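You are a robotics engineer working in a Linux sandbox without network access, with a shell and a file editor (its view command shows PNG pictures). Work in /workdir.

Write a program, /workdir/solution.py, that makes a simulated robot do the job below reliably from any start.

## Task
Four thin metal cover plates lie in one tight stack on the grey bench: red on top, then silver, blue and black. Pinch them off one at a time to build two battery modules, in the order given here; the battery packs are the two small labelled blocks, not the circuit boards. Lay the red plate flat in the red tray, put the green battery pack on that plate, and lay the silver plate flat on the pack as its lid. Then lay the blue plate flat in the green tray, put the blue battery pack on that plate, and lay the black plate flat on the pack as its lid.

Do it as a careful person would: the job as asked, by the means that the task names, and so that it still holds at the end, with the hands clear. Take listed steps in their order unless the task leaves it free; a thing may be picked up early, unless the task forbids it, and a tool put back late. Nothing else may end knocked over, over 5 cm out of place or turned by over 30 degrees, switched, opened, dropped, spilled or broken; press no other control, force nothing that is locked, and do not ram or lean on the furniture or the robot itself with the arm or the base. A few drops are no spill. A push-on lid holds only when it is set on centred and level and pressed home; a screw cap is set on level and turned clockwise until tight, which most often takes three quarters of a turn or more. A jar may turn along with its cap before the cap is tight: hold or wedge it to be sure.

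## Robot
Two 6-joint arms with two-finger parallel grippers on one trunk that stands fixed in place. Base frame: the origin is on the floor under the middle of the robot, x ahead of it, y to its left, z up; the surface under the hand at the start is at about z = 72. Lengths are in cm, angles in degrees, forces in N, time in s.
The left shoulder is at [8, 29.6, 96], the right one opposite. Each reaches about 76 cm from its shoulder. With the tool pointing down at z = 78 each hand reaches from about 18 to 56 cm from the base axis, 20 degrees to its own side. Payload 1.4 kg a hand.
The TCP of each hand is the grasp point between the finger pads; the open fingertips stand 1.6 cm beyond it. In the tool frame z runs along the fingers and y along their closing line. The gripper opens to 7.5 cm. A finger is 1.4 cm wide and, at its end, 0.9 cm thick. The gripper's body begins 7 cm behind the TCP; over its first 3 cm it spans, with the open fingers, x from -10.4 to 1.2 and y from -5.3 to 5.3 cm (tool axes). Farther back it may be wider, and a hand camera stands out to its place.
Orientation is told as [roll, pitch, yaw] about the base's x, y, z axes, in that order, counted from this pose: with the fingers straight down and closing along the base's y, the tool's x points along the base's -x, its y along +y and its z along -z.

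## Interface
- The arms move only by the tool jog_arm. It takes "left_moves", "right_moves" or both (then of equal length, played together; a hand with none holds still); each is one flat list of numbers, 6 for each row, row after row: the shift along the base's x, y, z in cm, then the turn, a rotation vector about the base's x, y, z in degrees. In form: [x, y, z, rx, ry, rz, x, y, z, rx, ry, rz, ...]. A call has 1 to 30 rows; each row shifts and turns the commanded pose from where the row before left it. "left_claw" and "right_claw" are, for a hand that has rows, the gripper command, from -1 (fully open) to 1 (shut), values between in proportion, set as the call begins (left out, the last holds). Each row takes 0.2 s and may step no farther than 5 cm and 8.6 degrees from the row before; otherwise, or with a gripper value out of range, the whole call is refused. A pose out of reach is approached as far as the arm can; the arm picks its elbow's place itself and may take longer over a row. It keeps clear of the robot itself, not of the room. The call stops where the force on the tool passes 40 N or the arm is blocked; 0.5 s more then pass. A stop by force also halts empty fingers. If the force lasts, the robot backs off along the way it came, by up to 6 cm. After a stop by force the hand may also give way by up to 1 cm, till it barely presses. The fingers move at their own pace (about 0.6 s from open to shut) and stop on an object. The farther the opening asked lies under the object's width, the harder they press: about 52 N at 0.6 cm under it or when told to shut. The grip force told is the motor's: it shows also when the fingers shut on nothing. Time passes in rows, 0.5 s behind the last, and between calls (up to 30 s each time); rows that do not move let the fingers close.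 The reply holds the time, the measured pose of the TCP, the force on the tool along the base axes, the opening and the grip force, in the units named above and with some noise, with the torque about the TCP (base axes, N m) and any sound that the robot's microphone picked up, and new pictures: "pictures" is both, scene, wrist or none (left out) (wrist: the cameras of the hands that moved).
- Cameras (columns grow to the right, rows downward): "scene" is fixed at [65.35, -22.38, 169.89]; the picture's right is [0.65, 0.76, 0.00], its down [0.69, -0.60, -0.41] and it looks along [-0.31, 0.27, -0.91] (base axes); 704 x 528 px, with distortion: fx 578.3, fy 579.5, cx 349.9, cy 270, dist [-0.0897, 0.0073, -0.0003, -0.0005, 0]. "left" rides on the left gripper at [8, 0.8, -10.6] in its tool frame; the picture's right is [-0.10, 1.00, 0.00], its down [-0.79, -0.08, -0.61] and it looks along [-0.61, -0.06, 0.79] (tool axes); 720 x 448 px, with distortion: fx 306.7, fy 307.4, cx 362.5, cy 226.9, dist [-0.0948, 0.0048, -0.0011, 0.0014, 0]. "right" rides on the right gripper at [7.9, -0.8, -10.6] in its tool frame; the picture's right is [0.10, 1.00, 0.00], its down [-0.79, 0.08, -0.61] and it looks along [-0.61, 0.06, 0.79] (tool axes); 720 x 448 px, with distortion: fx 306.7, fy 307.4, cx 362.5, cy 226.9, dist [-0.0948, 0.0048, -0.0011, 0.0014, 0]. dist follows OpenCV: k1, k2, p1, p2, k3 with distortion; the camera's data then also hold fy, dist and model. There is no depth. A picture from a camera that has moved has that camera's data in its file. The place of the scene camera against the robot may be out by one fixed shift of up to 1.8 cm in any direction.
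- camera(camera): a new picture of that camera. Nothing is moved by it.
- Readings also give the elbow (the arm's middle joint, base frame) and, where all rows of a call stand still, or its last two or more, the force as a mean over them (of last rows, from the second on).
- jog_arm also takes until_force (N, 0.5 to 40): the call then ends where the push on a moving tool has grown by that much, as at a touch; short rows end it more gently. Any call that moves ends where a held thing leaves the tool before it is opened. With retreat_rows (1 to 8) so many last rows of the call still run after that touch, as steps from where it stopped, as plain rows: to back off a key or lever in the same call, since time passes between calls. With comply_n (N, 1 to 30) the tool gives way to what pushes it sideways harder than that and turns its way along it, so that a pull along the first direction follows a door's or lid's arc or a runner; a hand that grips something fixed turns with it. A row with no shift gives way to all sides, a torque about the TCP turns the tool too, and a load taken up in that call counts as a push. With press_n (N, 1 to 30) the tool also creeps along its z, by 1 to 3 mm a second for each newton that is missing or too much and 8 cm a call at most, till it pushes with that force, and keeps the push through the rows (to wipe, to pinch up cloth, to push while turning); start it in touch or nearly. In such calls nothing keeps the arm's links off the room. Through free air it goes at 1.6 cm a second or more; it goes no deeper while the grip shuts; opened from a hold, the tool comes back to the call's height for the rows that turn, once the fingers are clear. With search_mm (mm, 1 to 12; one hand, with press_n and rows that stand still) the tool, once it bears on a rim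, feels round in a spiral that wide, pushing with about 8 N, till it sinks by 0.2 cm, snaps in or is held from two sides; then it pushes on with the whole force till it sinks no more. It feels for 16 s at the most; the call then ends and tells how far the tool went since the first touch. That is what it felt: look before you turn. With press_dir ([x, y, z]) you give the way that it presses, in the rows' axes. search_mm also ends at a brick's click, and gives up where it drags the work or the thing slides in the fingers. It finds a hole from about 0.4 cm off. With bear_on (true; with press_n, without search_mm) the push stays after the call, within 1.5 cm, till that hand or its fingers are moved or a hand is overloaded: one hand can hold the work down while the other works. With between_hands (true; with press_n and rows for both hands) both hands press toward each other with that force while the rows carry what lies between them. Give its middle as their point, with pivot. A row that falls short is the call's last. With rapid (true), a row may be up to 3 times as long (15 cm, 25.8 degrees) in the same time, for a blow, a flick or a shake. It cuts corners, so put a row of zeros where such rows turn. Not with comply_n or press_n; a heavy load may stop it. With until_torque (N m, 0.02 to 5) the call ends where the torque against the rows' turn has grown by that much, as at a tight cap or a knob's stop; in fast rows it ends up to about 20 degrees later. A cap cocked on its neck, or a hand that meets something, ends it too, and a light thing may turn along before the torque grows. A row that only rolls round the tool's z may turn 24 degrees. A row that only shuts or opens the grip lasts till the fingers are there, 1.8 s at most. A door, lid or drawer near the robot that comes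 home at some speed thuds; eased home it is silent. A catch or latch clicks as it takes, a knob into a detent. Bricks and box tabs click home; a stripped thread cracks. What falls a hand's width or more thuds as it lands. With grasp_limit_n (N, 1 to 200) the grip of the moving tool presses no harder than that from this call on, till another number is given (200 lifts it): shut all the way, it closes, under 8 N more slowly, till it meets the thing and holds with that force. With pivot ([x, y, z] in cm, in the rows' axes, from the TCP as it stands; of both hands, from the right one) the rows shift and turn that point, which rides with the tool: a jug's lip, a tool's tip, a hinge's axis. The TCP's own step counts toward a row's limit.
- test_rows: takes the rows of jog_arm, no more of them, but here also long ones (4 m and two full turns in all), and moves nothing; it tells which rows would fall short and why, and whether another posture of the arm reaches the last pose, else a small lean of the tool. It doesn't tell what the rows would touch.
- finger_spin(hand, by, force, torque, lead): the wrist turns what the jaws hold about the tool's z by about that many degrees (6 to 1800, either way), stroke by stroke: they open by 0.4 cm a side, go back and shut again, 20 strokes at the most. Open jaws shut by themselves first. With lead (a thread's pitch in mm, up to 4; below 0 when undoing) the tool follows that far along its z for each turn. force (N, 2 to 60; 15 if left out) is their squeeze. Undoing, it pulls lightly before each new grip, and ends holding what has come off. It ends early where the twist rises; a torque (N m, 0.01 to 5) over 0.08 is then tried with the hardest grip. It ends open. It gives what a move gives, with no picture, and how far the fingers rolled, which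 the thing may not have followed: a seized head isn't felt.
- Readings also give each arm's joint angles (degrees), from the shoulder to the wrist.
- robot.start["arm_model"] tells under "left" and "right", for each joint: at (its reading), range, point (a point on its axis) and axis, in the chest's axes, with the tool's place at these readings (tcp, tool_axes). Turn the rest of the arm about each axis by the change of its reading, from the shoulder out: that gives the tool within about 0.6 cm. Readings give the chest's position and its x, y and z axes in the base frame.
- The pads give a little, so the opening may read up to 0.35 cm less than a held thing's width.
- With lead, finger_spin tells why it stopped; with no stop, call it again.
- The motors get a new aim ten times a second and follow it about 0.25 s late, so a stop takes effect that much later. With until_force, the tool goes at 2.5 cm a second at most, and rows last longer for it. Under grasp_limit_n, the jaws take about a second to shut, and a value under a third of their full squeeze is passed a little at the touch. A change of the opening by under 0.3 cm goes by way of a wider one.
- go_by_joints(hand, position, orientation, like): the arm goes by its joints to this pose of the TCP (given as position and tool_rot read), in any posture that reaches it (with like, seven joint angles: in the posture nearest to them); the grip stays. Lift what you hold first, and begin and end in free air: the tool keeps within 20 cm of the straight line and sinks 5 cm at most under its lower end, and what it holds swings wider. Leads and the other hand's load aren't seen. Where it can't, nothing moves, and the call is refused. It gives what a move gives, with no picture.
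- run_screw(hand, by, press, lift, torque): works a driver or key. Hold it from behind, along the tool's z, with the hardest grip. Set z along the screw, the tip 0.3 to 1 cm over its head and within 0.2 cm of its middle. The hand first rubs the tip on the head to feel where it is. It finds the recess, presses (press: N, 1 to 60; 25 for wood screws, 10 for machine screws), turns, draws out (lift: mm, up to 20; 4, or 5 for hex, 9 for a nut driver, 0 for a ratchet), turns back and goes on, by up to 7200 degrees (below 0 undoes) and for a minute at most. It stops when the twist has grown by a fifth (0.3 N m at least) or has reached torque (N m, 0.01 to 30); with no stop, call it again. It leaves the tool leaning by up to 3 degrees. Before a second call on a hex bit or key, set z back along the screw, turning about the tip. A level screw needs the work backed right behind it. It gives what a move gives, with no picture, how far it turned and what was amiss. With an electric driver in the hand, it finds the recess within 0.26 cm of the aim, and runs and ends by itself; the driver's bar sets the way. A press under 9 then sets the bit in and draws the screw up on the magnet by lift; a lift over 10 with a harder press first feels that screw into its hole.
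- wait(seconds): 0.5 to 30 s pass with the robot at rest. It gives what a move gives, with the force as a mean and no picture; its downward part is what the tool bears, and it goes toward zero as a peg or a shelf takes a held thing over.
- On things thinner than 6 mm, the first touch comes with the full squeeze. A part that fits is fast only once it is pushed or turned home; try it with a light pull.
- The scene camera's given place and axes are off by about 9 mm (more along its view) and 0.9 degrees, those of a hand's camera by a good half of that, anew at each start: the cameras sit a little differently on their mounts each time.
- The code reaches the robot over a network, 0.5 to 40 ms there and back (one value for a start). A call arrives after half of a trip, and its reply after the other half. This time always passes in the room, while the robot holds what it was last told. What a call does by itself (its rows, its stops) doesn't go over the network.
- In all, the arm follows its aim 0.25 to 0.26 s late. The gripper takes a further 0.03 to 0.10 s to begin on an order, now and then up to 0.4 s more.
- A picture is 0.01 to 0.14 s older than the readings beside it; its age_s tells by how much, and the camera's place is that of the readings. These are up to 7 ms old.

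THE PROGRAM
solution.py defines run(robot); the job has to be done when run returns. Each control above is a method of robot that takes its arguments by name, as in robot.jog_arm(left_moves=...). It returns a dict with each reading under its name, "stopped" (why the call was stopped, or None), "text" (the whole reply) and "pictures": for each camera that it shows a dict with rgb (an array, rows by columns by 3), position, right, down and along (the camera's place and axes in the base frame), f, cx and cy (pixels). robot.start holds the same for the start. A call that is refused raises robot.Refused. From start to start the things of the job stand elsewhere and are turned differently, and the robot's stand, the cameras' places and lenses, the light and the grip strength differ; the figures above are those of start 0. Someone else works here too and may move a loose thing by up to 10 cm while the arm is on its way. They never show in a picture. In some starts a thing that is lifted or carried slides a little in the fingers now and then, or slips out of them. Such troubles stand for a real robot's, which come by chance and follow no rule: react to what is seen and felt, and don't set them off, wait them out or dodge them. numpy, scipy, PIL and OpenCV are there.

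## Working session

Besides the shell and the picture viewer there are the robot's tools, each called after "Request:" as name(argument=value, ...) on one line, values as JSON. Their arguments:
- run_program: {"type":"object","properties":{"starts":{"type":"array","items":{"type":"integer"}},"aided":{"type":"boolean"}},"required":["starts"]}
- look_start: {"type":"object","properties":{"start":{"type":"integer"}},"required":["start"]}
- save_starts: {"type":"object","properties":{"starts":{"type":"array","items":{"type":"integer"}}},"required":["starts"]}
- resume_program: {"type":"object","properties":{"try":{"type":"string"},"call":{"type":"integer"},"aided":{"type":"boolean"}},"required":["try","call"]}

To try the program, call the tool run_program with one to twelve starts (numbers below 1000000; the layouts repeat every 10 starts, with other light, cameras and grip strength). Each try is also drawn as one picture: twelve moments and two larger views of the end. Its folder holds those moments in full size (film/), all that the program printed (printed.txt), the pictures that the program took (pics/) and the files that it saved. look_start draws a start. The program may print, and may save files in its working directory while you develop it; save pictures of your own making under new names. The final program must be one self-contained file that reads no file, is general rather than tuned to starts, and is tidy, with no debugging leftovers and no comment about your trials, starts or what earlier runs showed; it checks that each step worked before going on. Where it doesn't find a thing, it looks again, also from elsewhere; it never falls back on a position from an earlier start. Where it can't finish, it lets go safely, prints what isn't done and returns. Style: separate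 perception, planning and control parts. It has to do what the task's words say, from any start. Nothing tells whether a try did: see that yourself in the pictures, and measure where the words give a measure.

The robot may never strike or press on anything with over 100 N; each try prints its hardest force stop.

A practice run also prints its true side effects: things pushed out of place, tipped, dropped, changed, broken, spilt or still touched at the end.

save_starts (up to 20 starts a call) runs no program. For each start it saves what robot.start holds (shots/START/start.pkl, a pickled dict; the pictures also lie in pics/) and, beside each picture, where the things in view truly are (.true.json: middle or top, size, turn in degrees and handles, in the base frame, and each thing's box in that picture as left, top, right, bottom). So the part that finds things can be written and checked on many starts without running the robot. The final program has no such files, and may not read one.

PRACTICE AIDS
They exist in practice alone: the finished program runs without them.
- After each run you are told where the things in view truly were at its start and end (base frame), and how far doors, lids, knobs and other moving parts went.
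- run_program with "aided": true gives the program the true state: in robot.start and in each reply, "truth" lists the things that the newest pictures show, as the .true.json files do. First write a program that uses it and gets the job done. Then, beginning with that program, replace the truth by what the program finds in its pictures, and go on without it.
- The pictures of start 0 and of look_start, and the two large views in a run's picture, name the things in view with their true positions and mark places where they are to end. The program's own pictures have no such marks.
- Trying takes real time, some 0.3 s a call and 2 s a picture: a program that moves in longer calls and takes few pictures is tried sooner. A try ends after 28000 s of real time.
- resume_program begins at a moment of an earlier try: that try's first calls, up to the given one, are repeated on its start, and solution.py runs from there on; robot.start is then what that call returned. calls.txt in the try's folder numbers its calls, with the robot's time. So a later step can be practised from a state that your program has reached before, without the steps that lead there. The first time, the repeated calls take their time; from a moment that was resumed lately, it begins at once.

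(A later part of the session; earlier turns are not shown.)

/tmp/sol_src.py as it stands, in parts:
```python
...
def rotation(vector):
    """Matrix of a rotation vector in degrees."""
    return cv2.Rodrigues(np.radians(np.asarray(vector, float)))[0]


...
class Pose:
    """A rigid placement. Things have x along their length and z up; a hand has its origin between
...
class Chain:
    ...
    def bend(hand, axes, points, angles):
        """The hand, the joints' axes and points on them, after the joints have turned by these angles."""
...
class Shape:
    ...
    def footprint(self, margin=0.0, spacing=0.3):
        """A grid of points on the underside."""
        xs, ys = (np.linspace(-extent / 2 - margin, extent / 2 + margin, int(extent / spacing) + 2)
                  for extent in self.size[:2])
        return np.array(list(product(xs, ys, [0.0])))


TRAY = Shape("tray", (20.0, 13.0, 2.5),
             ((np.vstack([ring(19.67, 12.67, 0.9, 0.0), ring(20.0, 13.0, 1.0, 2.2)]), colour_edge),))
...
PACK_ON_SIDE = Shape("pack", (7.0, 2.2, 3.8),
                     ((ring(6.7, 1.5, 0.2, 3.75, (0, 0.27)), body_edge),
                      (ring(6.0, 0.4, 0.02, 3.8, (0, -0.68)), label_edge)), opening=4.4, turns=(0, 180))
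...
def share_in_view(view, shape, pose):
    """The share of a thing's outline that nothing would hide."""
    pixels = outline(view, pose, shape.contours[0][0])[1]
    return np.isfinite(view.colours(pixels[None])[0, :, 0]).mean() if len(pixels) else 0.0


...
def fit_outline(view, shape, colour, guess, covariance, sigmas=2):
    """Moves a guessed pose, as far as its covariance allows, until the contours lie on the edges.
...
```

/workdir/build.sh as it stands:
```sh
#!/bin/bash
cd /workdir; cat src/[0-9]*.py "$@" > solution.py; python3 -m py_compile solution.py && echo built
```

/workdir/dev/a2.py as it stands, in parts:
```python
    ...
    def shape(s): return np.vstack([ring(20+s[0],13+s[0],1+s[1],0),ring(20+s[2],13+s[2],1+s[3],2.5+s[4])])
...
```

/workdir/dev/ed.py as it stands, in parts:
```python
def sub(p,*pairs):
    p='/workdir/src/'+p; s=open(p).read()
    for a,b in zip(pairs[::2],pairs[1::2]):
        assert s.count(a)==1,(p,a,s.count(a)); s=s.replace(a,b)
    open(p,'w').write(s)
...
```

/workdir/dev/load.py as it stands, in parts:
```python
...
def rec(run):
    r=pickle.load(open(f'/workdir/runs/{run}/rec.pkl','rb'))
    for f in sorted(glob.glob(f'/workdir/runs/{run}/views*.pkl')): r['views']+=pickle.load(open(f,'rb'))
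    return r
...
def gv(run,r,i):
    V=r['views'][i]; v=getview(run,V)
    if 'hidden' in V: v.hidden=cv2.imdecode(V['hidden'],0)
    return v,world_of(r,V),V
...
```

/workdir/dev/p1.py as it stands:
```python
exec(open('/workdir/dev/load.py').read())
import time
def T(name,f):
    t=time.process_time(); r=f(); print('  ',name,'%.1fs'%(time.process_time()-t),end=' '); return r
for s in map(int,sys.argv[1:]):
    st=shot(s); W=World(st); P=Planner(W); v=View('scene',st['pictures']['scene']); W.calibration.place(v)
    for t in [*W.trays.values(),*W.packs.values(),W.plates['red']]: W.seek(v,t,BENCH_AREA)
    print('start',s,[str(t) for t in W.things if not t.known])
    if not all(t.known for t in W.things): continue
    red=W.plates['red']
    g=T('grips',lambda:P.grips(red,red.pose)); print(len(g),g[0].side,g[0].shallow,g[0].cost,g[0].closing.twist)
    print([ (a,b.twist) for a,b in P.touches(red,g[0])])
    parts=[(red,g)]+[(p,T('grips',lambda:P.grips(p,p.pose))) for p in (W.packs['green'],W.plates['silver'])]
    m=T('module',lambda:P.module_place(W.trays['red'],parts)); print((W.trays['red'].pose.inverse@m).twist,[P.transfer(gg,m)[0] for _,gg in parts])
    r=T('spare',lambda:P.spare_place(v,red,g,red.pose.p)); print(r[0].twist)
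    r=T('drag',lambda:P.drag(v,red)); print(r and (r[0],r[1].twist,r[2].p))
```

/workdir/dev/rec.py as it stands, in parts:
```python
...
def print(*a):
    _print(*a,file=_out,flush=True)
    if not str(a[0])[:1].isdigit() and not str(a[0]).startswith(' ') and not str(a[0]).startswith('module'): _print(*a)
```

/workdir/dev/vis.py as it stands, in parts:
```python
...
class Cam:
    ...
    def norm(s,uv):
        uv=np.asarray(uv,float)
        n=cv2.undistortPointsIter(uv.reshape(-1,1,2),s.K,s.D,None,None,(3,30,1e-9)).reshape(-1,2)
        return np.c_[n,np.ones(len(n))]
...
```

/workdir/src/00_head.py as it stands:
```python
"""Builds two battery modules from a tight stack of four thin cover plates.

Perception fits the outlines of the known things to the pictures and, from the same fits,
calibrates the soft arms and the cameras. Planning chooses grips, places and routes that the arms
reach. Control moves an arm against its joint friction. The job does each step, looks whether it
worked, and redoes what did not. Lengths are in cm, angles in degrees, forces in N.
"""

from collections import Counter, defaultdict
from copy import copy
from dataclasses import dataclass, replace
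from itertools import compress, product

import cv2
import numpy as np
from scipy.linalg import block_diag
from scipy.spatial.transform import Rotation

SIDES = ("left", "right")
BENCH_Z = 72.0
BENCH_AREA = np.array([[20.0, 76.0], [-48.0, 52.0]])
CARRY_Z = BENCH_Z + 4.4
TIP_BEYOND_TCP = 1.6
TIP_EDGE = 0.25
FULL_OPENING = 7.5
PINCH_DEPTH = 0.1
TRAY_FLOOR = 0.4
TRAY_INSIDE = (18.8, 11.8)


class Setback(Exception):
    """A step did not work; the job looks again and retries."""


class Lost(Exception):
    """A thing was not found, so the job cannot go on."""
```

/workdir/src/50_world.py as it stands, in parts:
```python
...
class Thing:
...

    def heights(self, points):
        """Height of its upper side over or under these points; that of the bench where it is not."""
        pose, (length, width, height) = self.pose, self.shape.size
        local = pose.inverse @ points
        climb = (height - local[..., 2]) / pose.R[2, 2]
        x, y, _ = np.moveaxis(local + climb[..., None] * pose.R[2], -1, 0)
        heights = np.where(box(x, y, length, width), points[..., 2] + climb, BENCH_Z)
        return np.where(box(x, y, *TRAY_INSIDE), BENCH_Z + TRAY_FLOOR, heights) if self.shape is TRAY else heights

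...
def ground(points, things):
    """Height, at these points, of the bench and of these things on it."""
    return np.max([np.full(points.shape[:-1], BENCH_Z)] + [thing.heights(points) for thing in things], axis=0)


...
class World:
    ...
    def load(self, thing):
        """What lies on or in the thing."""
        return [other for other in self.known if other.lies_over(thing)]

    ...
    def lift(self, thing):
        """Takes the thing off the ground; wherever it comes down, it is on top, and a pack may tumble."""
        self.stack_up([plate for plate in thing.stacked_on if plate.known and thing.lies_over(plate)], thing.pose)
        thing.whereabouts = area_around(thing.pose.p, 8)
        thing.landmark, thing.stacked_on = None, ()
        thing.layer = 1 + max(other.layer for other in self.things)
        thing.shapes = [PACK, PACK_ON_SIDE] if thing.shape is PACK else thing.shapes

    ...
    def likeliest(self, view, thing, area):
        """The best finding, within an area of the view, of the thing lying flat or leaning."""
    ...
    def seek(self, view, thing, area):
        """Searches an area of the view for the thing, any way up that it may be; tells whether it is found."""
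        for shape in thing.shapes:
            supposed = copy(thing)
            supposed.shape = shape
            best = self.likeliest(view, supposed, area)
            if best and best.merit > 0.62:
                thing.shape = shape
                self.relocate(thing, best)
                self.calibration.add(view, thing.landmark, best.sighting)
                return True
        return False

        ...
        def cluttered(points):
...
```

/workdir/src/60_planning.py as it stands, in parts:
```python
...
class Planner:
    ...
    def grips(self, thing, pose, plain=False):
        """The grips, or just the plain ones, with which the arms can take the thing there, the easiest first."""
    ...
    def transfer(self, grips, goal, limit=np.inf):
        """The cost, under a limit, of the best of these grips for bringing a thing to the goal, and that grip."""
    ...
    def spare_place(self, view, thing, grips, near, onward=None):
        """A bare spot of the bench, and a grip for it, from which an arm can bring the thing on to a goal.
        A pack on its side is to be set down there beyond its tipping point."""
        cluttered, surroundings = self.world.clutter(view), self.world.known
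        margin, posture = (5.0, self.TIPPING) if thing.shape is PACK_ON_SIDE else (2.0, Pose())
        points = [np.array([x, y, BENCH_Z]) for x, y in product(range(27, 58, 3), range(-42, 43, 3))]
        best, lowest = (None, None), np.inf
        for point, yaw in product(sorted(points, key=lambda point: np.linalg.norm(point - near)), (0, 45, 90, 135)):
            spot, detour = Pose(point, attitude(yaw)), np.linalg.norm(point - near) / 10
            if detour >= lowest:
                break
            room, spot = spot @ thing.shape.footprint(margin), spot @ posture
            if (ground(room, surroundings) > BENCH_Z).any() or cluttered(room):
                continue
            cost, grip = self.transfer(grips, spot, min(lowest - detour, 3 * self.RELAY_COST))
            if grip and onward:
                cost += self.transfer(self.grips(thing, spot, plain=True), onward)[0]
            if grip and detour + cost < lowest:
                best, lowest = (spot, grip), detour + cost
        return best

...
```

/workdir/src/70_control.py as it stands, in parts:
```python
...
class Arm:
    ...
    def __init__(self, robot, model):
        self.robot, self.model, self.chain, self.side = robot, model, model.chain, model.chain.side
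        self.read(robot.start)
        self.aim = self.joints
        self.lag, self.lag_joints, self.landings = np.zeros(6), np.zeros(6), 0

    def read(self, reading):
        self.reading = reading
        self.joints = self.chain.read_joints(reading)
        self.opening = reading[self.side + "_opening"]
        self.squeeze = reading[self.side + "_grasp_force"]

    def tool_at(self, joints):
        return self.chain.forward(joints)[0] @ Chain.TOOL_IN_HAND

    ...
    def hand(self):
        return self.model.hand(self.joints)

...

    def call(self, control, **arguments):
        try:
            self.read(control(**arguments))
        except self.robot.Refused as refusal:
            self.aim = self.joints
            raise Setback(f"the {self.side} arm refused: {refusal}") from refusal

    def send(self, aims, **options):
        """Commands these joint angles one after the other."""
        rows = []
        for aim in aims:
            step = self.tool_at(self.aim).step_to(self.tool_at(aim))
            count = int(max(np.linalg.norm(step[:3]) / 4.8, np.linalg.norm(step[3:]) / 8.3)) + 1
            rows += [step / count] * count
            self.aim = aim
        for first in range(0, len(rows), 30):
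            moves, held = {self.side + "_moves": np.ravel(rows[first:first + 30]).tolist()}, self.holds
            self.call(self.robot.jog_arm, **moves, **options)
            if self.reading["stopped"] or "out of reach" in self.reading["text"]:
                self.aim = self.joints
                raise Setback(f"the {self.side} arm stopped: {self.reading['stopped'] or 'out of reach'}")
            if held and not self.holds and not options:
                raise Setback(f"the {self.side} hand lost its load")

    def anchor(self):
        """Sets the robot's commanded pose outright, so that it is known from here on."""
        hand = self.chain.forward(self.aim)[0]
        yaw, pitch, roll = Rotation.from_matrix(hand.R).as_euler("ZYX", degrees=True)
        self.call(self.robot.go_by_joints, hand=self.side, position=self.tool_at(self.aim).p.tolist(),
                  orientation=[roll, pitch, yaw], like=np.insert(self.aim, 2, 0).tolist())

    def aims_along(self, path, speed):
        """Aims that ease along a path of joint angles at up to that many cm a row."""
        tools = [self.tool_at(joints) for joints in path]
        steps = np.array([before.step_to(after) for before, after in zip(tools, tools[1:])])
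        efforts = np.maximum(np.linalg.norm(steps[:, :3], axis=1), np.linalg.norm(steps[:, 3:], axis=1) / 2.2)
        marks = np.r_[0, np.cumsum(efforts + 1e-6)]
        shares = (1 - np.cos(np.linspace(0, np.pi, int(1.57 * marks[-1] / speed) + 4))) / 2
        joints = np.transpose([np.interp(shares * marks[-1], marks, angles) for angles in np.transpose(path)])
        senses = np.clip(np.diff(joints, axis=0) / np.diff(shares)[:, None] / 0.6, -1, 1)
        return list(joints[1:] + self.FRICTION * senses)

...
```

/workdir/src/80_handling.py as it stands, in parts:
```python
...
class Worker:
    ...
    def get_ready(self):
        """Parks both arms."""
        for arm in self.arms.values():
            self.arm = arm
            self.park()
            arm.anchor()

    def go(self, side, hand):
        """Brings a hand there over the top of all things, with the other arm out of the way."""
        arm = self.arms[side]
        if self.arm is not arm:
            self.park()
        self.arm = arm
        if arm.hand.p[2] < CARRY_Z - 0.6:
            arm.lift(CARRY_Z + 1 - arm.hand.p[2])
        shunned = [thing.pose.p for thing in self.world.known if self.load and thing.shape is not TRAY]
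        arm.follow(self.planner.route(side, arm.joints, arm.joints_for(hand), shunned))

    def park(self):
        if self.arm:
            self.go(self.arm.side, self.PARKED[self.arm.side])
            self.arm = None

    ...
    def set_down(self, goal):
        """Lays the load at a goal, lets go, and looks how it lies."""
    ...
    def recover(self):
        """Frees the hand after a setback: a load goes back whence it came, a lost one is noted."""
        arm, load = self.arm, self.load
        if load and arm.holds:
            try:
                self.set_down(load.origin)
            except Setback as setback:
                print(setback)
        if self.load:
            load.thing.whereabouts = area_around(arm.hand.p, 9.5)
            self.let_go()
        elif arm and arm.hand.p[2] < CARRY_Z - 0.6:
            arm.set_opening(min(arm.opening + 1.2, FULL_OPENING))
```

```bash
cd /workdir && python3 - <<'E'
exec(open('/workdir/dev/ed.py').read())
sub('70_control.py',
'''        self.aim = self.joints
        self.lag, self.lag_joints''','''        self.aim, self.adrift = self.joints, True
        self.lag, self.lag_joints''',
'''    def call(self, control, **arguments):
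        try:
            self.read(control(**arguments))
        except self.robot.Refused as refusal:
            self.aim = self.joints
            raise Setback(f"the {self.side} arm refused: {refusal}") from refusal

''','''    def jog(self, rows, **options):
        """Plays rows; tells what was amiss, if anything."""
        try:
            self.read(self.robot.jog_arm(**{self.side + "_moves": np.ravel(rows).tolist()}, **options))
        except self.robot.Refused as refusal:
            return str(refusal)
        return self.reading["stopped"] or "out of reach" in self.reading["text"] and "out of reach"

''',
'''            moves, held = {self.side + "_moves": np.ravel(rows[first:first + 30]).tolist()}, self.holds
            self.call(self.robot.jog_arm, **moves, **options)
            if self.reading["stopped"] or "out of reach" in self.reading["text"]:
                self.aim = self.joints
                raise Setback(f"the {self.side} arm stopped: {self.reading['stopped'] or 'out of reach'}")
''','''            held = self.holds
            fault = self.jog(rows[first:first + 30], **options)
            if fault:
                self.aim, self.adrift = self.joints, True
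                raise Setback(f"the {self.side} arm stopped: {fault}")
''',
'''        """Sets the robot's commanded pose outright, so that it is known from here on."""
''','''        """Sets the robot's commanded pose outright, which is not known at the start and after a stop."""
''',
'''        self.call(self.robot.go_by_joints, hand=self.side, position=self.tool_at(self.aim).p.tolist(),
                  orientation=[roll, pitch, yaw], like=np.insert(self.aim, 2, 0).tolist())
''','''        with suppress(self.robot.Refused):
            self.read(self.robot.go_by_joints(hand=self.side, position=self.tool_at(self.aim).p.tolist(),
                                              orientation=[roll, pitch, yaw], like=np.insert(self.aim, 2, 0).tolist()))
            self.adrift = bool(self.reading["stopped"])
''',
'''        """Aims that ease along a path of joint angles at up to that many cm a row."""
''','''        """Aims that ease along a path of joint angles at up to that many cm, or twice the degrees, a row."""
''',
'''        efforts = np.maximum(np.linalg.norm(steps[:, :3], axis=1), np.linalg.norm(steps[:, 3:], axis=1) / 2.2)
''','''        efforts = np.max([np.linalg.norm(steps[:, :3], axis=1), np.linalg.norm(steps[:, 3:], axis=1) / 2.2,
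                          np.abs(np.diff(path, axis=0)).max(1) / 2], axis=0)
''')
sub('00_head.py','from copy import copy','from contextlib import suppress\nfrom copy import copy')
sub('80_handling.py',
'''            self.arm = arm
            self.park()
            arm.anchor()
''','''            self.arm = arm
            self.park()

    def rise(self):
        """Brings the working hand into free air, and its commanded pose in order."""
        if self.arm.hand.p[2] < CARRY_Z - 0.6:
            self.arm.lift(CARRY_Z + 1 - self.arm.hand.p[2])
        if self.arm.adrift:
            self.arm.anchor()
''',
'''        if arm.hand.p[2] < CARRY_Z - 0.6:
            arm.lift(CARRY_Z + 1 - arm.hand.p[2])
        shunned''','''        self.rise()
        shunned''',
'''            try:
                self.set_down(load.origin)''','''            try:
                self.rise()
                self.set_down(load.origin)''')
sub('50_world.py',
'''    def heights(self, points):''','''    def taken_as(self, shape):
        """A stand-in for the thing lying another way up."""
        stand_in = copy(self)
        stand_in.shape = shape
        return stand_in

    def heights(self, points):''',
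'''            supposed = copy(thing)
            supposed.shape = shape
            best = self.likeliest(view, supposed, area)
            if best and best.merit > 0.62:
''','''            best = self.likeliest(view, thing.taken_as(shape), area)
            if best and best.merit > (0.72 if thing.known else 0.68 if shape is PACK_ON_SIDE else 0.62):
''')
sub('60_planning.py',
'''            room, spot = spot @ thing.shape.footprint(margin), spot @ posture
            if (ground(room, surroundings) > BENCH_Z).any() or cluttered(room):
                continue
            cost, grip = self.transfer(grips, spot, min(lowest - detour, 3 * self.RELAY_COST))
            if grip and onward:
                cost += self.transfer(self.grips(thing, spot, plain=True), onward)[0]
            if grip and detour + cost < lowest:
                best, lowest = (spot, grip), detour + cost
''','''            room = spot @ thing.shape.footprint(margin)
            if (ground(room, surroundings) > BENCH_Z).any() or cluttered(room):
                continue
            cost, grip = self.transfer(grips, spot @ posture, min(lowest - detour, 3 * self.RELAY_COST))
            if grip:
                cost += self.transfer(self.grips(thing.taken_as(thing.shapes[0]), spot, plain=True), onward or spot)[0]
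            if grip and detour + cost < lowest:
                best, lowest = (spot @ posture, grip), detour + cost
''')
E
python3 - <<'E'
exec(open('/workdir/dev/load.py').read())
rows=pickle.load(open('/tmp/m2.pkl','rb'))
for x in rows:
    if x[0]=='020_start47' and x[1] in(641,642,643,680,681): print(x[1],x[3],'err',x[4][:5],'speed',x[5][:4],'from',x[6][:4],'aim',x[7][:4],'F %.0f'%x[8])
r=rec('020_start47')
for i,(n,k,o) in enumerate(r['log'],1):
    if n=='go_by_joints': print(i,o['time_s'],k,o['text'][-200:])
    if 'out of reach' in o.get('text',''): print(i,o['text'][-330:],'\n')
E
```

```text
642 6 err [  0.29  20.06 -30.5   15.47   4.62] speed [0.26 6.89 9.45 5.16] from [14.23 67.34 37.16 82.81] aim [14.21 56.79 55.09 73.57] F 7
643 15 err [-0.76 -1.75  2.13 -1.01 -0.72] speed [1.22 2.28 4.32 3.45] from [14.51 77.33 23.63 89.58] aim [25.17 56.97 61.24 59.78] F 12
681 8 err [-0.59 -1.78  1.94 -0.92  0.29] speed [2.3  2.82 5.35 1.64] from [16.85 64.29 32.05 75.69] aim [27.16 52.04 54.41 79.56] F 12
2 4.0 {'hand': 'left', 'position': [29.802621231535582, 47.99543249682651, 91.10141204723715], 'orientation': [np.float64(-0.18811914529875484), np.float64(0.7849068464814861), np.float64(30.043186934596907)], 'like': [-36.22158614018658, 17.844267767978863, 0.0, 99.86291489432577, 63.09281733769537, 89.89865656183689, -6.171586140186583]} ight_joint angles: [-30.0, 25.5, 0.0, 85.5, 68.4, 90.5, -30.0]
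right_elbow: [17.73, -36.56, 119.78]
chest position: [-0.03, -0.0, 96.02]
chest axes: [[1.0, 0.0, 0.0], [0.0, 1.0, 0.0], [0.0, 0.0, 1.0]]
4 6.9 {'hand': 'right', 'position': [29.903949392959017, -48.02787194518371, 91.73448561361748], 'orientation': [np.float64(0.10975709703468643), np.float64(-0.512565787102995), np.float64(-30.468568883762245)], 'like': [-36.20470376118927, 16.562651206706057, 0.0, 99.85098992097451, 63.08635887231944, 89.84445847123291, -5.754703761189275]} 
right_joint angles: [-35.9, 17.2, 0.0, 99.7, 63.3, 90.2, -6.0]
right_elbow: [14.07, -35.7, 121.34]
chest position: [-0.03, -0.0, 96.02]
chest axes: [[1.0, 0.0, 0.0], [0.0, 1.0, 0.0], [0.0, 0.0, 1.0]]
468 4, 0.0]
right_opening: 7.5
right_grasp_force: 0.1
right_joint angles: [-36.5, 15.5, 0.0, 100.2, 62.9, 91.9, -3.3]
right_elbow: [13.33, -35.38, 121.39]
left joints allow a turn about the tool's z of: [130.0, -80.0]
chest position: [-0.03, -0.0, 96.02]
chest axes: [[1.0, 0.0, 0.0], [0.0, 1.0, 0.0], [0.0, 0.0, 1.0]]
stops so far: 1 

642 01, 0.01]
right_opening: 7.5
right_grasp_force: 0.1
right_joint angles: [-36.5, 15.5, 0.0, 100.2, 62.9, 92.0, -3.2]
right_elbow: [13.33, -35.38, 121.39]
left joints allow a turn about the tool's z of: [0.0, -30.0]
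chest position: [-0.03, -0.0, 96.02]
chest axes: [[1.0, 0.0, 0.0], [0.0, 1.0, 0.0], [0.0, 0.0, 1.0]]
stops so far: 1 
```

```bash
cd /workdir && python3 - <<'E'
exec(open('/workdir/dev/load.py').read())
r=rec('020_start47')
for i,(n,k,o) in enumerate(r['log'],1):
    if 'out of reach' in o.get('text',''): print(i,[l for l in o['text'].split('\n') if 'out of reach' in l],o['left_joint angles'],o['left_position'],o['left_contact_force'])
for i in (640,641,642,643,644,679,680,681,682):
    n,k,o=r['log'][i-1]
    if n!='camera': print(i,o['time_s'],len(k['left_moves'])//6,np.reshape(k['left_moves'],(-1,6)).sum(0),o['left_joint angles'],o['left_position'],o['left_contact_force'])
E
```

```text
468 ["left hand out of reach, approached as far as the arm can: row 6 (row 6: the arm would meet the robot's body; short by 0.4 cm and 0.0 degrees)"] [36.8, 30.8, 0.0, 123.4, 30.8, 91.5, 38.1] [25.52, 12.57, 75.53] [0.9, 0.8, 11.4]
642 ['left hand out of reach, approached as far as the arm can: row 1 (row 1: joint 4 at its end (1 is at the shoulder); short by 0.9 cm and 2.0 degrees)'] [14.5, 76.8, 0.0, 24.6, 89.1, 94.0, 79.7] [51.39, 14.99, 79.3] [7.2, -1.3, -0.1]
640 1273.9 11 [-0.95  2.51 -4.05 -6.51 10.65 47.02] [14.6, 76.4, 0.0, 24.9, 89.5, 93.2, 78.8] [51.07, 14.78, 79.64] [10.8, -4.0, -1.8]
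642 1291.9 6 [-0.62  0.1   0.83  1.41 -2.55 14.68] [14.5, 76.8, 0.0, 24.6, 89.1, 94.0, 79.7] [51.39, 14.99, 79.3] [7.2, -1.3, -0.1]
643 1296.4 15 [ -4.83  -5.15   0.61  -8.96  -7.08 -68.61] [24.4, 55.2, 0.0, 63.4, 58.8, 91.4, 21.7] [46.53, 10.24, 80.39] [-11.0, 5.7, 0.2]
644 1297.2 1 [0. 0. 0. 0. 0. 0.] [24.5, 55.2, 0.0, 64.1, 58.8, 91.4, 21.6] [46.17, 10.38, 80.09] [-3.0, 2.5, -1.2]
679 1394.0 1 [0. 0. 0. 0. 0. 0.] [16.5, 65.1, 0.0, 30.5, 76.7, 95.2, 22.9] [54.01, 15.56, 86.25] [9.1, -3.4, 1.1]
681 1399.8 8 [-11.36  -8.69   1.21  -1.85  14.25  24.72] [26.6, 50.2, 0.0, 56.4, 78.7, 89.2, 57.5] [42.63, 7.26, 87.98] [-9.9, 5.4, -3.0]
682 1400.5 1 [0. 0. 0. 0. 0. 0.] [26.6, 50.2, 0.0, 56.3, 78.7, 89.2, 57.5] [42.64, 7.25, 88.0] [-9.2, 5.5, -1.6]
```

```bash
cd /workdir && cat > dev/m4.py <<'E'
exec(open('/workdir/dev/load.py').read())
rows={(x[0],x[1]):x for x in pickle.load(open('/tmp/m2.pkl','rb'))}
run=sys.argv[1]; r=rec(run); lo=int(sys.argv[2]); hi=int(sys.argv[3])
for i,V in list(enumerate(r['views']))[lo:hi]:
    if V['cam']=='scene' or 'the green tray' not in V['things']: continue
    v,W,_=gv(run,r,i); ch=W.calibration.models[V['cam']].chain
    _,axes,pts=ch.bend(ch.hand,ch.axes,ch.points,V['joints']-ch.SQUARE); T=W.trays['green']; base=v.pose; best=(0,0)
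    for d in np.arange(-12,12.1,1):
        Rm=rotation(axes[2]*d); v.pose=Pose(pts[2]-Rm@pts[2],Rm)@base
        if share_in_view(v,TRAY,T.pose)<.25: continue
        s=fit_outline(v,TRAY,'green',T.pose,np.diag([.15,.15,.1,.3,.3,.3])**2)
        if s and s.support-s.surprise/100>best[0]: best=(s.support-s.surprise/100,d)
    n=V['n']-1
    while (run,n) not in rows or rows[run,n][3]<3: n-=1
    x=rows[run,n]
    if best[0]>.4 and (best[1] or x[5][2]>8 or min(x[6][2],x[7][2])<38): print(i,V['cam'][0],'elbow off %+d (%.2f)'%(best[1],best[0]),'call',n,'ago',V['n']-n,x[3],'rows speed %.1f elbow %.0f>%.0f F %.0f'%(x[5][2],x[6][2],x[7][2],x[8]))
E
python3 dev/m4.py 020_start47 0 160
```

```text
3 l elbow off +0 (0.87) call 11 ago 1 8 rows speed 10.9 elbow 87>37 F 2
4 l elbow off +1 (0.65) call 13 ago 1 18 rows speed 0.7 elbow 37>45 F 9
8 r elbow off +0 (1.00) call 23 ago 1 10 rows speed 8.6 elbow 94>44 F 8
15 r elbow off +0 (0.98) call 59 ago 1 17 rows speed 11.8 elbow 97>45 F 7
16 r elbow off +0 (1.00) call 67 ago 2 9 rows speed 1.8 elbow 37>31 F 3
24 l elbow off +0 (0.96) call 102 ago 2 8 rows speed 8.2 elbow 52>90 F 9
26 l elbow off +0 (0.97) call 114 ago 2 7 rows speed 8.5 elbow 84>50 F 7
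65 l elbow off +0 (0.95) call 266 ago 2 6 rows speed 8.1 elbow 86>60 F 7
68 l elbow off +0 (0.79) call 274 ago 2 8 rows speed 8.2 elbow 60>99 F 2
70 l elbow off +0 (0.98) call 284 ago 1 10 rows speed 15.0 elbow 98>46 F 4
79 l elbow off +0 (0.93) call 336 ago 2 8 rows speed 10.7 elbow 42>94 F 4
82 l elbow off -4 (0.83) call 365 ago 1 10 rows speed 17.7 elbow 94>37 F 15
85 l elbow off +0 (0.95) call 382 ago 1 19 rows speed 2.3 elbow 60>36 F 1
86 l elbow off +0 (0.88) call 384 ago 2 25 rows speed 1.9 elbow 36>41 F 3
87 l elbow off +0 (0.96) call 387 ago 2 8 rows speed 11.0 elbow 41>93 F 4
90 l elbow off -10 (0.68) call 415 ago 1 10 rows speed 19.6 elbow 93>33 F 15
92 l elbow off +0 (0.96) call 424 ago 1 6 rows speed 4.4 elbow 43>36 F 7
93 l elbow off +0 (0.97) call 426 ago 2 15 rows speed 8.9 elbow 36>90 F 3
95 l elbow off +0 (0.88) call 431 ago 2 10 rows speed 10.1 elbow 101>43 F 9
96 l elbow off +0 (0.93) call 434 ago 2 11 rows speed 12.2 elbow 43>120 F 3
99 l elbow off +0 (0.99) call 459 ago 2 11 rows speed 9.6 elbow 118>55 F 3
100 l elbow off +0 (0.99) call 462 ago 2 11 rows speed 10.9 elbow 55>124 F 3
107 l elbow off +0 (0.98) call 492 ago 2 8 rows speed 13.3 elbow 95>42 F 5
108 l elbow off +0 (0.95) call 495 ago 2 10 rows speed 11.4 elbow 42>114 F 3
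139 l elbow off +5 (0.96) call 643 ago 2 15 rows speed 4.3 elbow 24>61 F 12
144 l elbow off +1 (0.90) call 657 ago 2 23 rows speed 2.3 elbow 63>34 F 5
145 l elbow off +1 (0.96) call 660 ago 2 7 rows speed 0.9 elbow 34>36 F 1
146 l elbow off +0 (0.98) call 663 ago 2 15 rows speed 3.6 elbow 36>69 F 3
152 l elbow off +2 (0.89) call 681 ago 2 8 rows speed 5.4 elbow 32>54 F 12
158 l elbow off +1 (0.91) call 695 ago 1 19 rows speed 4.8 elbow 95>38 F 3
```

```bash
cd /workdir && grep -n "adrift\|def jog\|taken_as" src/*.py && ./build.sh dev/rec.py dev/hook.py && python3 dev/p1.py 0 7
```

```text
src/50_world.py:36:    def taken_as(self, shape):
src/50_world.py:246:            best = self.likeliest(view, thing.taken_as(shape), area)
src/60_planning.py:186:                cost += self.transfer(self.grips(thing.taken_as(thing.shapes[0]), spot, plain=True), onward or spot)[0]
src/70_control.py:17:        self.aim, self.adrift = self.joints, True
src/70_control.py:43:    def jog(self, rows, **options):
src/70_control.py:63:                self.aim, self.adrift = self.joints, True
src/70_control.py:75:            self.adrift = bool(self.reading["stopped"])
src/80_handling.py:34:        if self.arm.adrift:
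built
start 0 []
   grips 0.7s 42 right True 0.55 [0.  0.  0.1 0.  0.  0. ]
[(array([-0. , -2.2,  0. ]), array([0.14, 0.77, 0.3 , 2.5 , 0.  , 0.  ])), (array([-0. ,  2.2,  0. ]), array([ 0.14, -0.77,  0.3 , -2.5 ,  0.  ,  0.  ]))]
   grips 0.9s    grips 0.5s    module 2.3s [  2.    0.    0.4   0.    0.  135. ] [np.float64(0.5685193118995191), np.float64(0.1731643308071649), np.float64(0.5684071884366569)]
   spare 2.8s [ 33. -27.  72.   0.   0.  90.]
   drag 4.6s ('right', array([  2.06,   1.16,   0.2 ,   0.  ,   0.  , -89.73]), array([ 41.51, -25.26,  72.6 ]))
start 7 []
   grips 0.8s 42 right True 0.55 [0.  0.  0.1 0.  0.  0. ]
[(array([-0. , -2.2,  0. ]), array([0.14, 0.77, 0.3 , 2.5 , 0.  , 0.  ])), (array([-0. ,  2.2,  0. ]), array([ 0.14, -0.77,  0.3 , -2.5 ,  0.  ,  0.  ]))]
   grips 1.1s    grips 0.6s    module 2.0s [  0.    0.    0.4  -0.    0.  135. ] [np.float64(0.599972279119696), np.float64(0.057527983017849345), np.float64(0.5995649878622232)]
   spare 1.8s [ 36. -21.  72.   0.   0.  90.]
   drag 4.3s ('right', array([ -0.41,   1.16,   0.2 ,   0.01,  -0.01, -91.07]), array([ 41.79, -22.25,  72.6 ]))
```

Request:
run_program(starts=[49,47,173,117,157,100], aided=true)

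```text
start 49: the program ran to its end; ended at 566 s after 298 calls; force stops 0; side effects: none; picture: runs/025_start49/film.png
truly, at the start (base frame, cm): aluminium plate middle [44.0, -27.0, 72.7], turned -90.0 degrees; red rework tray middle [35.9, 5.1, 73.2], turned -179.0 degrees; battery pack middle [39.3, 19.9, 73.1], turned 152.0 degrees; aluminium plate middle [44.0, -27.0, 72.5], turned -90.0 degrees; aluminium plate middle [44.0, -27.0, 72.3], turned -90.0 degrees; green pass tray middle [36.6, -12.0, 73.2], turned 15.0 degrees; battery pack middle [62.1, 17.0, 73.1], turned 180.0 degrees; aluminium plate middle [44.0, -27.0, 72.1], turned -90.0 degrees; inspect button middle [65.0, 37.0, 78.7], slid to -0.0 (shut 0.0, open 0.4); engrave button middle [65.0, 45.0, 78.7], slid to -0.0 (shut 0.0, open 0.4); reset button middle [73.0, 34.5, 78.7], slid to -0.0 (shut 0.0, open 0.4); circuit board middle [58.0, -27.0, 72.9], turned -86.0 degrees
truly, at the end (base frame, cm): aluminium plate middle [36.0, 5.2, 72.5], turned 1.0 degrees; red rework tray middle [35.9, 5.4, 73.2], turned -179.0 degrees; aluminium plate middle [35.9, 5.4, 74.9], turned 1.0 degrees; aluminium plate middle [34.5, -12.6, 72.5], turned 45.0 degrees; green pass tray middle [36.8, -12.2, 73.2], turned 15.0 degrees; battery pack middle [34.4, -12.8, 73.7], turned 134.0 degrees; aluminium plate middle [34.2, -12.4, 74.9], turned -137.0 degrees; test button middle [59.2, -44.0, 77.2], slid to -0.0 (shut 0.0, open 0.4); engrave button middle [65.0, 45.0, 78.7], slid to -0.0 (shut 0.0, open 0.4); main switch middle [65.0, 55.0, 79.1], turned to 0.0 degrees (shut 0.0, open 90.0); inspect button middle [65.0, 37.0, 78.7], slid to -0.0 (shut 0.0, open 0.4); circuit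 board middle [58.0, -27.0, 72.9], turned -86.0 degrees; tester lid clamp middle [67.1, -61.8, 81.7], turned to 90.0 degrees (shut 0.0, open 90.0); hex key middle [65.5, -31.0, 72.2], turned -85.0 degrees; tester lid middle [72.8, -52.0, 80.0], turned to -0.0 degrees (shut 0.0, open 100.0)
truly, parts that move: inspect button slides from 0 (shut) to 4 (open) mm: -0 at the start, -0 to -0 on the way, -0 at the end; engrave button slides from 0 (shut) to 4 (open) mm: -0 at the start, -0 to -0 on the way, -0 at the end; reset button slides from 0 (shut) to 4 (open) mm: -0 at the start, -0 to -0 on the way, -0 at the end; main switch turns from 0 (shut) to 90 (open) degrees: 0 at the start, 0 to 0 on the way, 0 at the end; flash button slides from 0 (shut) to 4 (open) mm: -0 at the start, -0 to -0 on the way, -0 at the end; test button slides from 0 (shut) to 4 (open) mm: -0 at the start, -0 to -0 on the way, -0 at the end; tester lid clamp turns from 0 (shut) to 90 (open) degrees: 90 at the start, 90 to 90 on the way, 90 at the end; tester lid turns from 0 (shut) to 100 (open) degrees: -0 at the start, -0 to -0 on the way, -0 at the end
the fingers did not close well on the blue plate
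DRAG the blue pack n208 [61.74 17.55 72.  ] tilt 0 to [55.16 19.95 72.  ]
end n298 t566 cpu 138

start 47: the program ran to its end; ended at 628 s after 303 calls; force stops 0; side effects: none; picture: runs/025_start47/film.png
truly, at the start (base frame, cm): aluminium plate middle [44.0, -22.0, 72.7], turned -90.0 degrees; red rework tray middle [42.0, 7.0, 73.2], turned 0.0 degrees; battery pack middle [34.2, 20.5, 73.1], turned 45.0 degrees; aluminium plate middle [44.0, -22.0, 72.5], turned -90.0 degrees; aluminium plate middle [44.0, -22.0, 72.3], turned -90.0 degrees; green pass tray middle [42.0, -8.0, 73.2], turned 0.0 degrees; battery pack middle [50.3, 25.2, 73.1], turned -169.0 degrees; aluminium plate middle [44.0, -22.0, 72.1], turned -90.0 degrees; flash button middle [59.2, -44.0, 77.2], slid to -0.0 (shut 0.0, open 0.4); test button middle [59.2, -39.0, 77.2], slid to -0.0 (shut 0.0, open 0.4); tester lid clamp middle [67.1, -56.8, 81.7], turned to 90.0 degrees (shut 0.0, open 90.0); tester lid middle [72.8, -47.0, 80.0], turned to -0.0 degrees (shut 0.0, open 100.0); circuit board middle [58.0, -22.0, 72.9], turned -86.0 degrees; sprung pin bed middle [73.0, -47.0, 76.8], slid to -0.0 (shut 0.0, open 0.1); hex key middle [65.5, -26.0, 72.2], turned -85.0 degrees; inspect button middle [65.0, 42.0, 78.7], slid to -0.0 (shut 0.0, open 0.4)
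truly, at the end (base frame, cm): aluminium plate middle [41.7, 7.2, 72.5], turned -30.0 degrees; red rework tray middle [42.0, 7.0, 73.2], turned 0.0 degrees; aluminium plate middle [41.6, 7.6, 74.9], turned -29.0 degrees; aluminium plate middle [39.9, -7.6, 72.5], turned -90.0 degrees; green pass tray middle [41.7, -8.1, 73.2], turned 0.0 degrees; battery pack middle [39.6, -7.7, 73.7], turned -179.0 degrees; aluminium plate middle [39.7, -7.5, 74.9], turned -89.0 degrees; flash button middle [59.2, -44.0, 77.2], slid to -0.0 (shut 0.0, open 0.4); test button middle [59.2, -39.0, 77.2], slid to -0.0 (shut 0.0, open 0.4); engrave button middle [65.0, 50.0, 78.7], slid to -0.0 (shut 0.0, open 0.4); inspect button middle [65.0, 42.0, 78.7], slid to -0.0 (shut 0.0, open 0.4); main switch middle [65.0, 60.0, 79.1], turned to 0.0 degrees (shut 0.0, open 90.0); tester lid clamp middle [67.1, -56.8, 81.7], turned to 90.0 degrees (shut 0.0, open 90.0); circuit board middle [58.0, -22.0, 72.9], turned -86.0 degrees; tester lid middle [72.8, -47.0, 80.0], turned to -0.0 degrees (shut 0.0, open 100.0); hex key middle [65.5, -26.0, 72.2], turned -85.0 degrees
truly, parts that move: flash button slides from 0 (shut) to 4 (open) mm: -0 at the start, -0 to -0 on the way, -0 at the end; test button slides from 0 (shut) to 4 (open) mm: -0 at the start, -0 to -0 on the way, -0 at the end; tester lid clamp turns from 0 (shut) to 90 (open) degrees: 90 at the start, 90 to 90 on the way, 90 at the end; tester lid turns from 0 (shut) to 100 (open) degrees: -0 at the start, -0 to -0 on the way, -0 at the end; sprung pin bed slides from 0 (shut) to 1 (open) mm: -0 at the start, -0 to -0 on the way, -0 at the end; inspect button slides from 0 (shut) to 4 (open) mm: -0 at the start, -0 to -0 on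 the way, -0 at the end; engrave button slides from 0 (shut) to 4 (open) mm: -0 at the start, -0 to -0 on the way, -0 at the end; main switch turns from 0 (shut) to 90 (open) degrees: 0 at the start, 0 to 0 on the way, 0 at the end
the fingers did not close well on the silver plate
the left arm stopped: stopped in row 9 (left hand): the held thing left the tool; the commanded pose is now the measured one
end n303 t628 cpu 157

start 173: the program ran to its end; ended at 474 s after 261 calls; force stops 1, the hardest at 42 N; side effects: none; picture: runs/025_start173/film.png
truly, at the start (base frame, cm): aluminium plate middle [44.0, -22.0, 72.7], turned -90.0 degrees; red rework tray middle [32.7, 10.6, 73.2], turned 174.0 degrees; battery pack middle [29.0, 31.6, 73.1], turned 121.0 degrees; aluminium plate middle [44.0, -22.0, 72.5], turned -90.0 degrees; aluminium plate middle [44.0, -22.0, 72.3], turned -90.0 degrees; green pass tray middle [41.4, -6.1, 73.2], turned -178.0 degrees; battery pack middle [57.9, 16.7, 73.1], turned -116.0 degrees; aluminium plate middle [44.0, -22.0, 72.1], turned -90.0 degrees; flash button middle [59.2, -44.0, 77.2], slid to -0.0 (shut 0.0, open 0.4); test button middle [59.2, -39.0, 77.2], slid to -0.0 (shut 0.0, open 0.4); circuit board middle [58.0, -22.0, 72.9], turned -86.0 degrees; tester lid clamp middle [67.1, -56.8, 81.7], turned to 90.0 degrees (shut 0.0, open 90.0)
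truly, at the end (base frame, cm): aluminium plate middle [30.9, 10.8, 72.5], turned -5.0 degrees; red rework tray middle [32.7, 10.7, 73.2], turned 174.0 degrees; aluminium plate middle [31.1, 10.9, 74.9], turned -6.0 degrees; aluminium plate middle [41.4, -5.9, 72.5], turned -88.0 degrees; green pass tray middle [41.7, -6.1, 73.2], turned -178.0 degrees; battery pack middle [41.3, -6.1, 73.7], turned -178.0 degrees; aluminium plate middle [41.2, -5.7, 74.9], turned -87.0 degrees; flash button middle [59.2, -44.0, 77.2], slid to -0.0 (shut 0.0, open 0.4); test button middle [59.2, -39.0, 77.2], slid to -0.0 (shut 0.0, open 0.4); engrave button middle [65.0, 50.0, 78.7], slid to -0.0 (shut 0.0, open 0.4); inspect button middle [65.0, 42.0, 78.7], slid to -0.0 (shut 0.0, open 0.4); main switch middle [65.0, 60.0, 79.1], turned to 0.0 degrees (shut 0.0, open 90.0); tester lid clamp middle [67.1, -56.8, 81.7], turned to 90.0 degrees (shut 0.0, open 90.0); circuit board middle [58.0, -22.0, 72.9], turned -86.0 degrees; tester lid middle [72.8, -47.0, 80.0], turned to -0.0 degrees (shut 0.0, open 100.0); reset button middle [73.0, 39.5, 78.7], slid to -0.0 (shut 0.0, open 0.4)
truly, parts that move: flash button slides from 0 (shut) to 4 (open) mm: -0 at the start, -0 to -0 on the way, -0 at the end; test button slides from 0 (shut) to 4 (open) mm: -0 at the start, -0 to -0 on the way, -0 at the end; tester lid clamp turns from 0 (shut) to 90 (open) degrees: 90 at the start, 90 to 90 on the way, 90 at the end; engrave button slides from 0 (shut) to 4 (open) mm: -0 at the start, -0 to -0 on the way, -0 at the end; inspect button slides from 0 (shut) to 4 (open) mm: -0 at the start, -0 to -0 on the way, -0 at the end; main switch turns from 0 (shut) to 90 (open) degrees: 0 at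 the start, 0 to 0 on the way, 0 at the end; tester lid turns from 0 (shut) to 100 (open) degrees: -0 at the start, -0 to -0 on the way, -0 at the end; reset button slides from 0 (shut) to 4 (open) mm: -0 at the start, -0 to -0 on the way, -0 at the end
the left arm stopped: stopped in row 8 (left hand): the force on the tool passed its limit at 42 N (the readings are from after the stop); the commanded pose is now the measured one
the green pack is not where it was
end n261 t474 cpu 66

start 117: the program ran to its end; ended at 487 s after 269 calls; force stops 0; side effects: none; picture: runs/025_start117/film.png
truly, at the start (base frame, cm): aluminium plate middle [44.0, -22.0, 72.7], turned -90.0 degrees; red rework tray middle [42.0, 7.0, 73.2], turned 0.0 degrees; battery pack middle [34.2, 20.5, 73.1], turned 45.0 degrees; aluminium plate middle [44.0, -22.0, 72.5], turned -90.0 degrees; aluminium plate middle [44.0, -22.0, 72.3], turned -90.0 degrees; green pass tray middle [42.0, -8.0, 73.2], turned 0.0 degrees; battery pack middle [50.3, 25.2, 73.1], turned -169.0 degrees; aluminium plate middle [44.0, -22.0, 72.1], turned -90.0 degrees; circuit board middle [58.0, -22.0, 72.9], turned -86.0 degrees; hex key middle [65.5, -26.0, 72.2], turned -85.0 degrees; test button middle [59.2, -39.0, 77.2], slid to -0.0 (shut 0.0, open 0.4)
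truly, at the end (base frame, cm): aluminium plate middle [40.1, 6.9, 72.5], turned -45.0 degrees; red rework tray middle [41.9, 6.9, 73.2], turned 0.0 degrees; aluminium plate middle [39.9, 7.0, 74.9], turned -46.0 degrees; aluminium plate middle [40.1, -7.8, 72.5], turned -90.0 degrees; green pass tray middle [42.3, -8.0, 73.2], turned 0.0 degrees; battery pack middle [40.0, -7.9, 73.7], turned -180.0 degrees; aluminium plate middle [39.7, -7.8, 74.9], turned -89.0 degrees; flash button middle [59.2, -44.0, 77.2], slid to -0.0 (shut 0.0, open 0.4); test button middle [59.2, -39.0, 77.2], slid to -0.0 (shut 0.0, open 0.4); engrave button middle [65.0, 50.0, 78.7], slid to -0.0 (shut 0.0, open 0.4); inspect button middle [65.0, 42.0, 78.7], slid to -0.0 (shut 0.0, open 0.4); tester lid clamp middle [67.1, -56.8, 81.7], turned to 90.0 degrees (shut 0.0, open 90.0); main switch middle [65.0, 60.0, 79.1], turned to 0.0 degrees (shut 0.0, open 90.0); circuit board middle [58.0, -22.0, 72.9], turned -86.0 degrees; tester lid middle [72.8, -47.0, 80.0], turned to -0.0 degrees (shut 0.0, open 100.0)
truly, parts that move: test button slides from 0 (shut) to 4 (open) mm: -0 at the start, -0 to -0 on the way, -0 at the end; engrave button slides from 0 (shut) to 4 (open) mm: -0 at the start, -0 to -0 on the way, -0 at the end; inspect button slides from 0 (shut) to 4 (open) mm: -0 at the start, -0 to -0 on the way, -0 at the end; main switch turns from 0 (shut) to 90 (open) degrees: 0 at the start, 0 to 0 on the way, 0 at the end; flash button slides from 0 (shut) to 4 (open) mm: -0 at the start, -0 to -0 on the way, -0 at the end; tester lid clamp turns from 0 (shut) to 90 (open) degrees: 90 at the start, 90 to 90 on the way, 90 at the end; tester lid turns from 0 (shut) to 100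 (open) degrees: -0 at the start, -0 to -0 on the way, -0 at the end; kitchen scale tare button slides from 0 (shut) to 2 (open) mm: -0 at the start, -0 to -0 on the way, -0 at the end
the fingers did not close well on the red plate
end n269 t487 cpu 71

start 157: the program ran to its end; ended at 458 s after 256 calls; force stops 0; side effects: none; picture: runs/025_start157/film.png
truly, at the start (base frame, cm): aluminium plate middle [44.0, -22.0, 72.7], turned -90.0 degrees; red rework tray middle [42.0, 7.0, 73.2], turned 0.0 degrees; battery pack middle [34.2, 20.5, 73.1], turned 45.0 degrees; aluminium plate middle [44.0, -22.0, 72.5], turned -90.0 degrees; aluminium plate middle [44.0, -22.0, 72.3], turned -90.0 degrees; green pass tray middle [42.0, -8.0, 73.2], turned 0.0 degrees; battery pack middle [50.3, 25.2, 73.1], turned -169.0 degrees; aluminium plate middle [44.0, -22.0, 72.1], turned -90.0 degrees; circuit board middle [58.0, -22.0, 72.9], turned -86.0 degrees; test button middle [59.2, -39.0, 77.2], slid to -0.0 (shut 0.0, open 0.4)
truly, at the end (base frame, cm): aluminium plate middle [41.8, 7.4, 72.5], turned -30.0 degrees; red rework tray middle [42.5, 7.5, 73.2], turned 0.0 degrees; aluminium plate middle [41.8, 7.7, 74.9], turned -29.0 degrees; aluminium plate middle [40.0, -7.7, 72.5], turned -90.0 degrees; green pass tray middle [42.2, -8.1, 73.2], turned 0.0 degrees; battery pack middle [40.1, -8.4, 73.7], turned 180.0 degrees; aluminium plate middle [39.8, -8.1, 74.9], turned -89.0 degrees; flash button middle [59.2, -44.0, 77.2], slid to -0.0 (shut 0.0, open 0.4); test button middle [59.2, -39.0, 77.2], slid to -0.0 (shut 0.0, open 0.4); engrave button middle [65.0, 50.0, 78.7], slid to -0.0 (shut 0.0, open 0.4); inspect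 button middle [65.0, 42.0, 78.7], slid to -0.0 (shut 0.0, open 0.4); main switch middle [65.0, 60.0, 79.1], turned to 0.0 degrees (shut 0.0, open 90.0); tester lid clamp middle [67.1, -56.8, 81.7], turned to 90.0 degrees (shut 0.0, open 90.0); circuit board middle [58.0, -22.0, 72.9], turned -86.0 degrees
truly, parts that move: test button slides from 0 (shut) to 4 (open) mm: -0 at the start, -0 to -0 on the way, -0 at the end; engrave button slides from 0 (shut) to 4 (open) mm: -0 at the start, -0 to -0 on the way, -0 at the end; inspect button slides from 0 (shut) to 4 (open) mm: -0 at the start, -0 to -0 on the way, -0 at the end; main switch turns from 0 (shut) to 90 (open) degrees: 0 at the start, 0 to 0 on the way, 0 at the end; flash button slides from 0 (shut) to 4 (open) mm: -0 at the start, -0 to -0 on the way, -0 at the end; tester lid clamp turns from 0 (shut) to 90 (open) degrees: 90 at the start, 90 to 90 on the way, 90 at the end; tester lid turns from 0 (shut) to 100 (open) degrees: -0 at the start, -0 to -0 on the way, -0 at the end; kitchen scale tare button slides from 0 (shut) to 2 (open) mm: -0 at the start, -0 to -0 on the way, -0 at the end
end n256 t458 cpu 46

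start 100: the program ran to its end; ended at 423 s after 239 calls; force stops 0; side effects: none; picture: runs/025_start100/film.png
truly, at the start (base frame, cm): aluminium plate middle [44.0, -27.0, 72.7], turned -90.0 degrees; red rework tray middle [46.4, 4.5, 73.2], turned 173.0 degrees; battery pack middle [43.0, 22.5, 73.1], turned -158.0 degrees; aluminium plate middle [44.0, -27.0, 72.5], turned -90.0 degrees; aluminium plate middle [44.0, -27.0, 72.3], turned -90.0 degrees; green pass tray middle [42.0, -13.0, 73.2], turned 0.0 degrees; battery pack middle [56.1, 25.4, 73.1], turned -132.0 degrees; aluminium plate middle [44.0, -27.0, 72.1], turned -90.0 degrees; circuit board middle [58.0, -27.0, 72.9], turned -86.0 degrees; inspect button middle [65.0, 37.0, 78.7], slid to -0.0 (shut 0.0, open 0.4); hex key middle [65.5, -31.0, 72.2], turned -85.0 degrees; test button middle [59.2, -44.0, 77.2], slid to -0.0 (shut 0.0, open 0.4); engrave button middle [65.0, 45.0, 78.7], slid to -0.0 (shut 0.0, open 0.4); flash button middle [59.2, -49.0, 77.2], slid to -0.0 (shut 0.0, open 0.4); reset button middle [73.0, 34.5, 78.7], slid to -0.0 (shut 0.0, open 0.4)
truly, at the end (base frame, cm): aluminium plate middle [44.5, 4.4, 72.5], turned -67.0 degrees; red rework tray middle [46.7, 4.6, 73.2], turned 173.0 degrees; aluminium plate middle [44.2, 4.2, 74.9], turned -68.0 degrees; aluminium plate middle [42.2, -12.9, 72.5], turned -90.0 degrees; green pass tray middle [42.2, -13.0, 73.2], turned 0.0 degrees; battery pack middle [42.1, -12.9, 73.7], turned -179.0 degrees; aluminium plate middle [42.0, -12.9, 74.9], turned -88.0 degrees; flash button middle [59.2, -49.0, 77.2], slid to -0.0 (shut 0.0, open 0.4); test button middle [59.2, -44.0, 77.2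], slid to -0.0 (shut 0.0, open 0.4); engrave button middle [65.0, 45.0, 78.7], slid to -0.0 (shut 0.0, open 0.4); main switch middle [65.0, 55.0, 79.1], turned to 0.0 degrees (shut 0.0, open 90.0); inspect button middle [65.0, 37.0, 78.7], slid to -0.0 (shut 0.0, open 0.4); circuit board middle [58.0, -27.0, 72.9], turned -86.0 degrees; tester lid clamp middle [67.1, -61.8, 81.7], turned to 90.0 degrees (shut 0.0, open 90.0); hex key middle [65.5, -31.0, 72.2], turned -85.0 degrees; tester lid middle [72.8, -52.0, 80.0], turned to -0.0 degrees (shut 0.0, open 100.0)
truly, parts that move: inspect button slides from 0 (shut) to 4 (open) mm: -0 at the start, -0 to -0 on the way, -0 at the end; test button slides from 0 (shut) to 4 (open) mm: -0 at the start, -0 to -0 on the way, -0 at the end; engrave button slides from 0 (shut) to 4 (open) mm: -0 at the start, -0 to -0 on the way, -0 at the end; flash button slides from 0 (shut) to 4 (open) mm: -0 at the start, -0 to -0 on the way, -0 at the end; reset button slides from 0 (shut) to 4 (open) mm: -0 at the start, -0 to -0 on the way, -0 at the end; main switch turns from 0 (shut) to 90 (open) degrees: 0 at the start, 0 to 0 on the way, 0 at the end; tester lid clamp turns from 0 (shut) to 90 (open) degrees: 90 at the start, 90 to 90 on the way, 90 at the end; kitchen scale tare button slides from 0 (shut) to 2 (open) mm: -0 at the start, -0 to -0 on the way, -0 at the end
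end n239 t424 cpu 50
```

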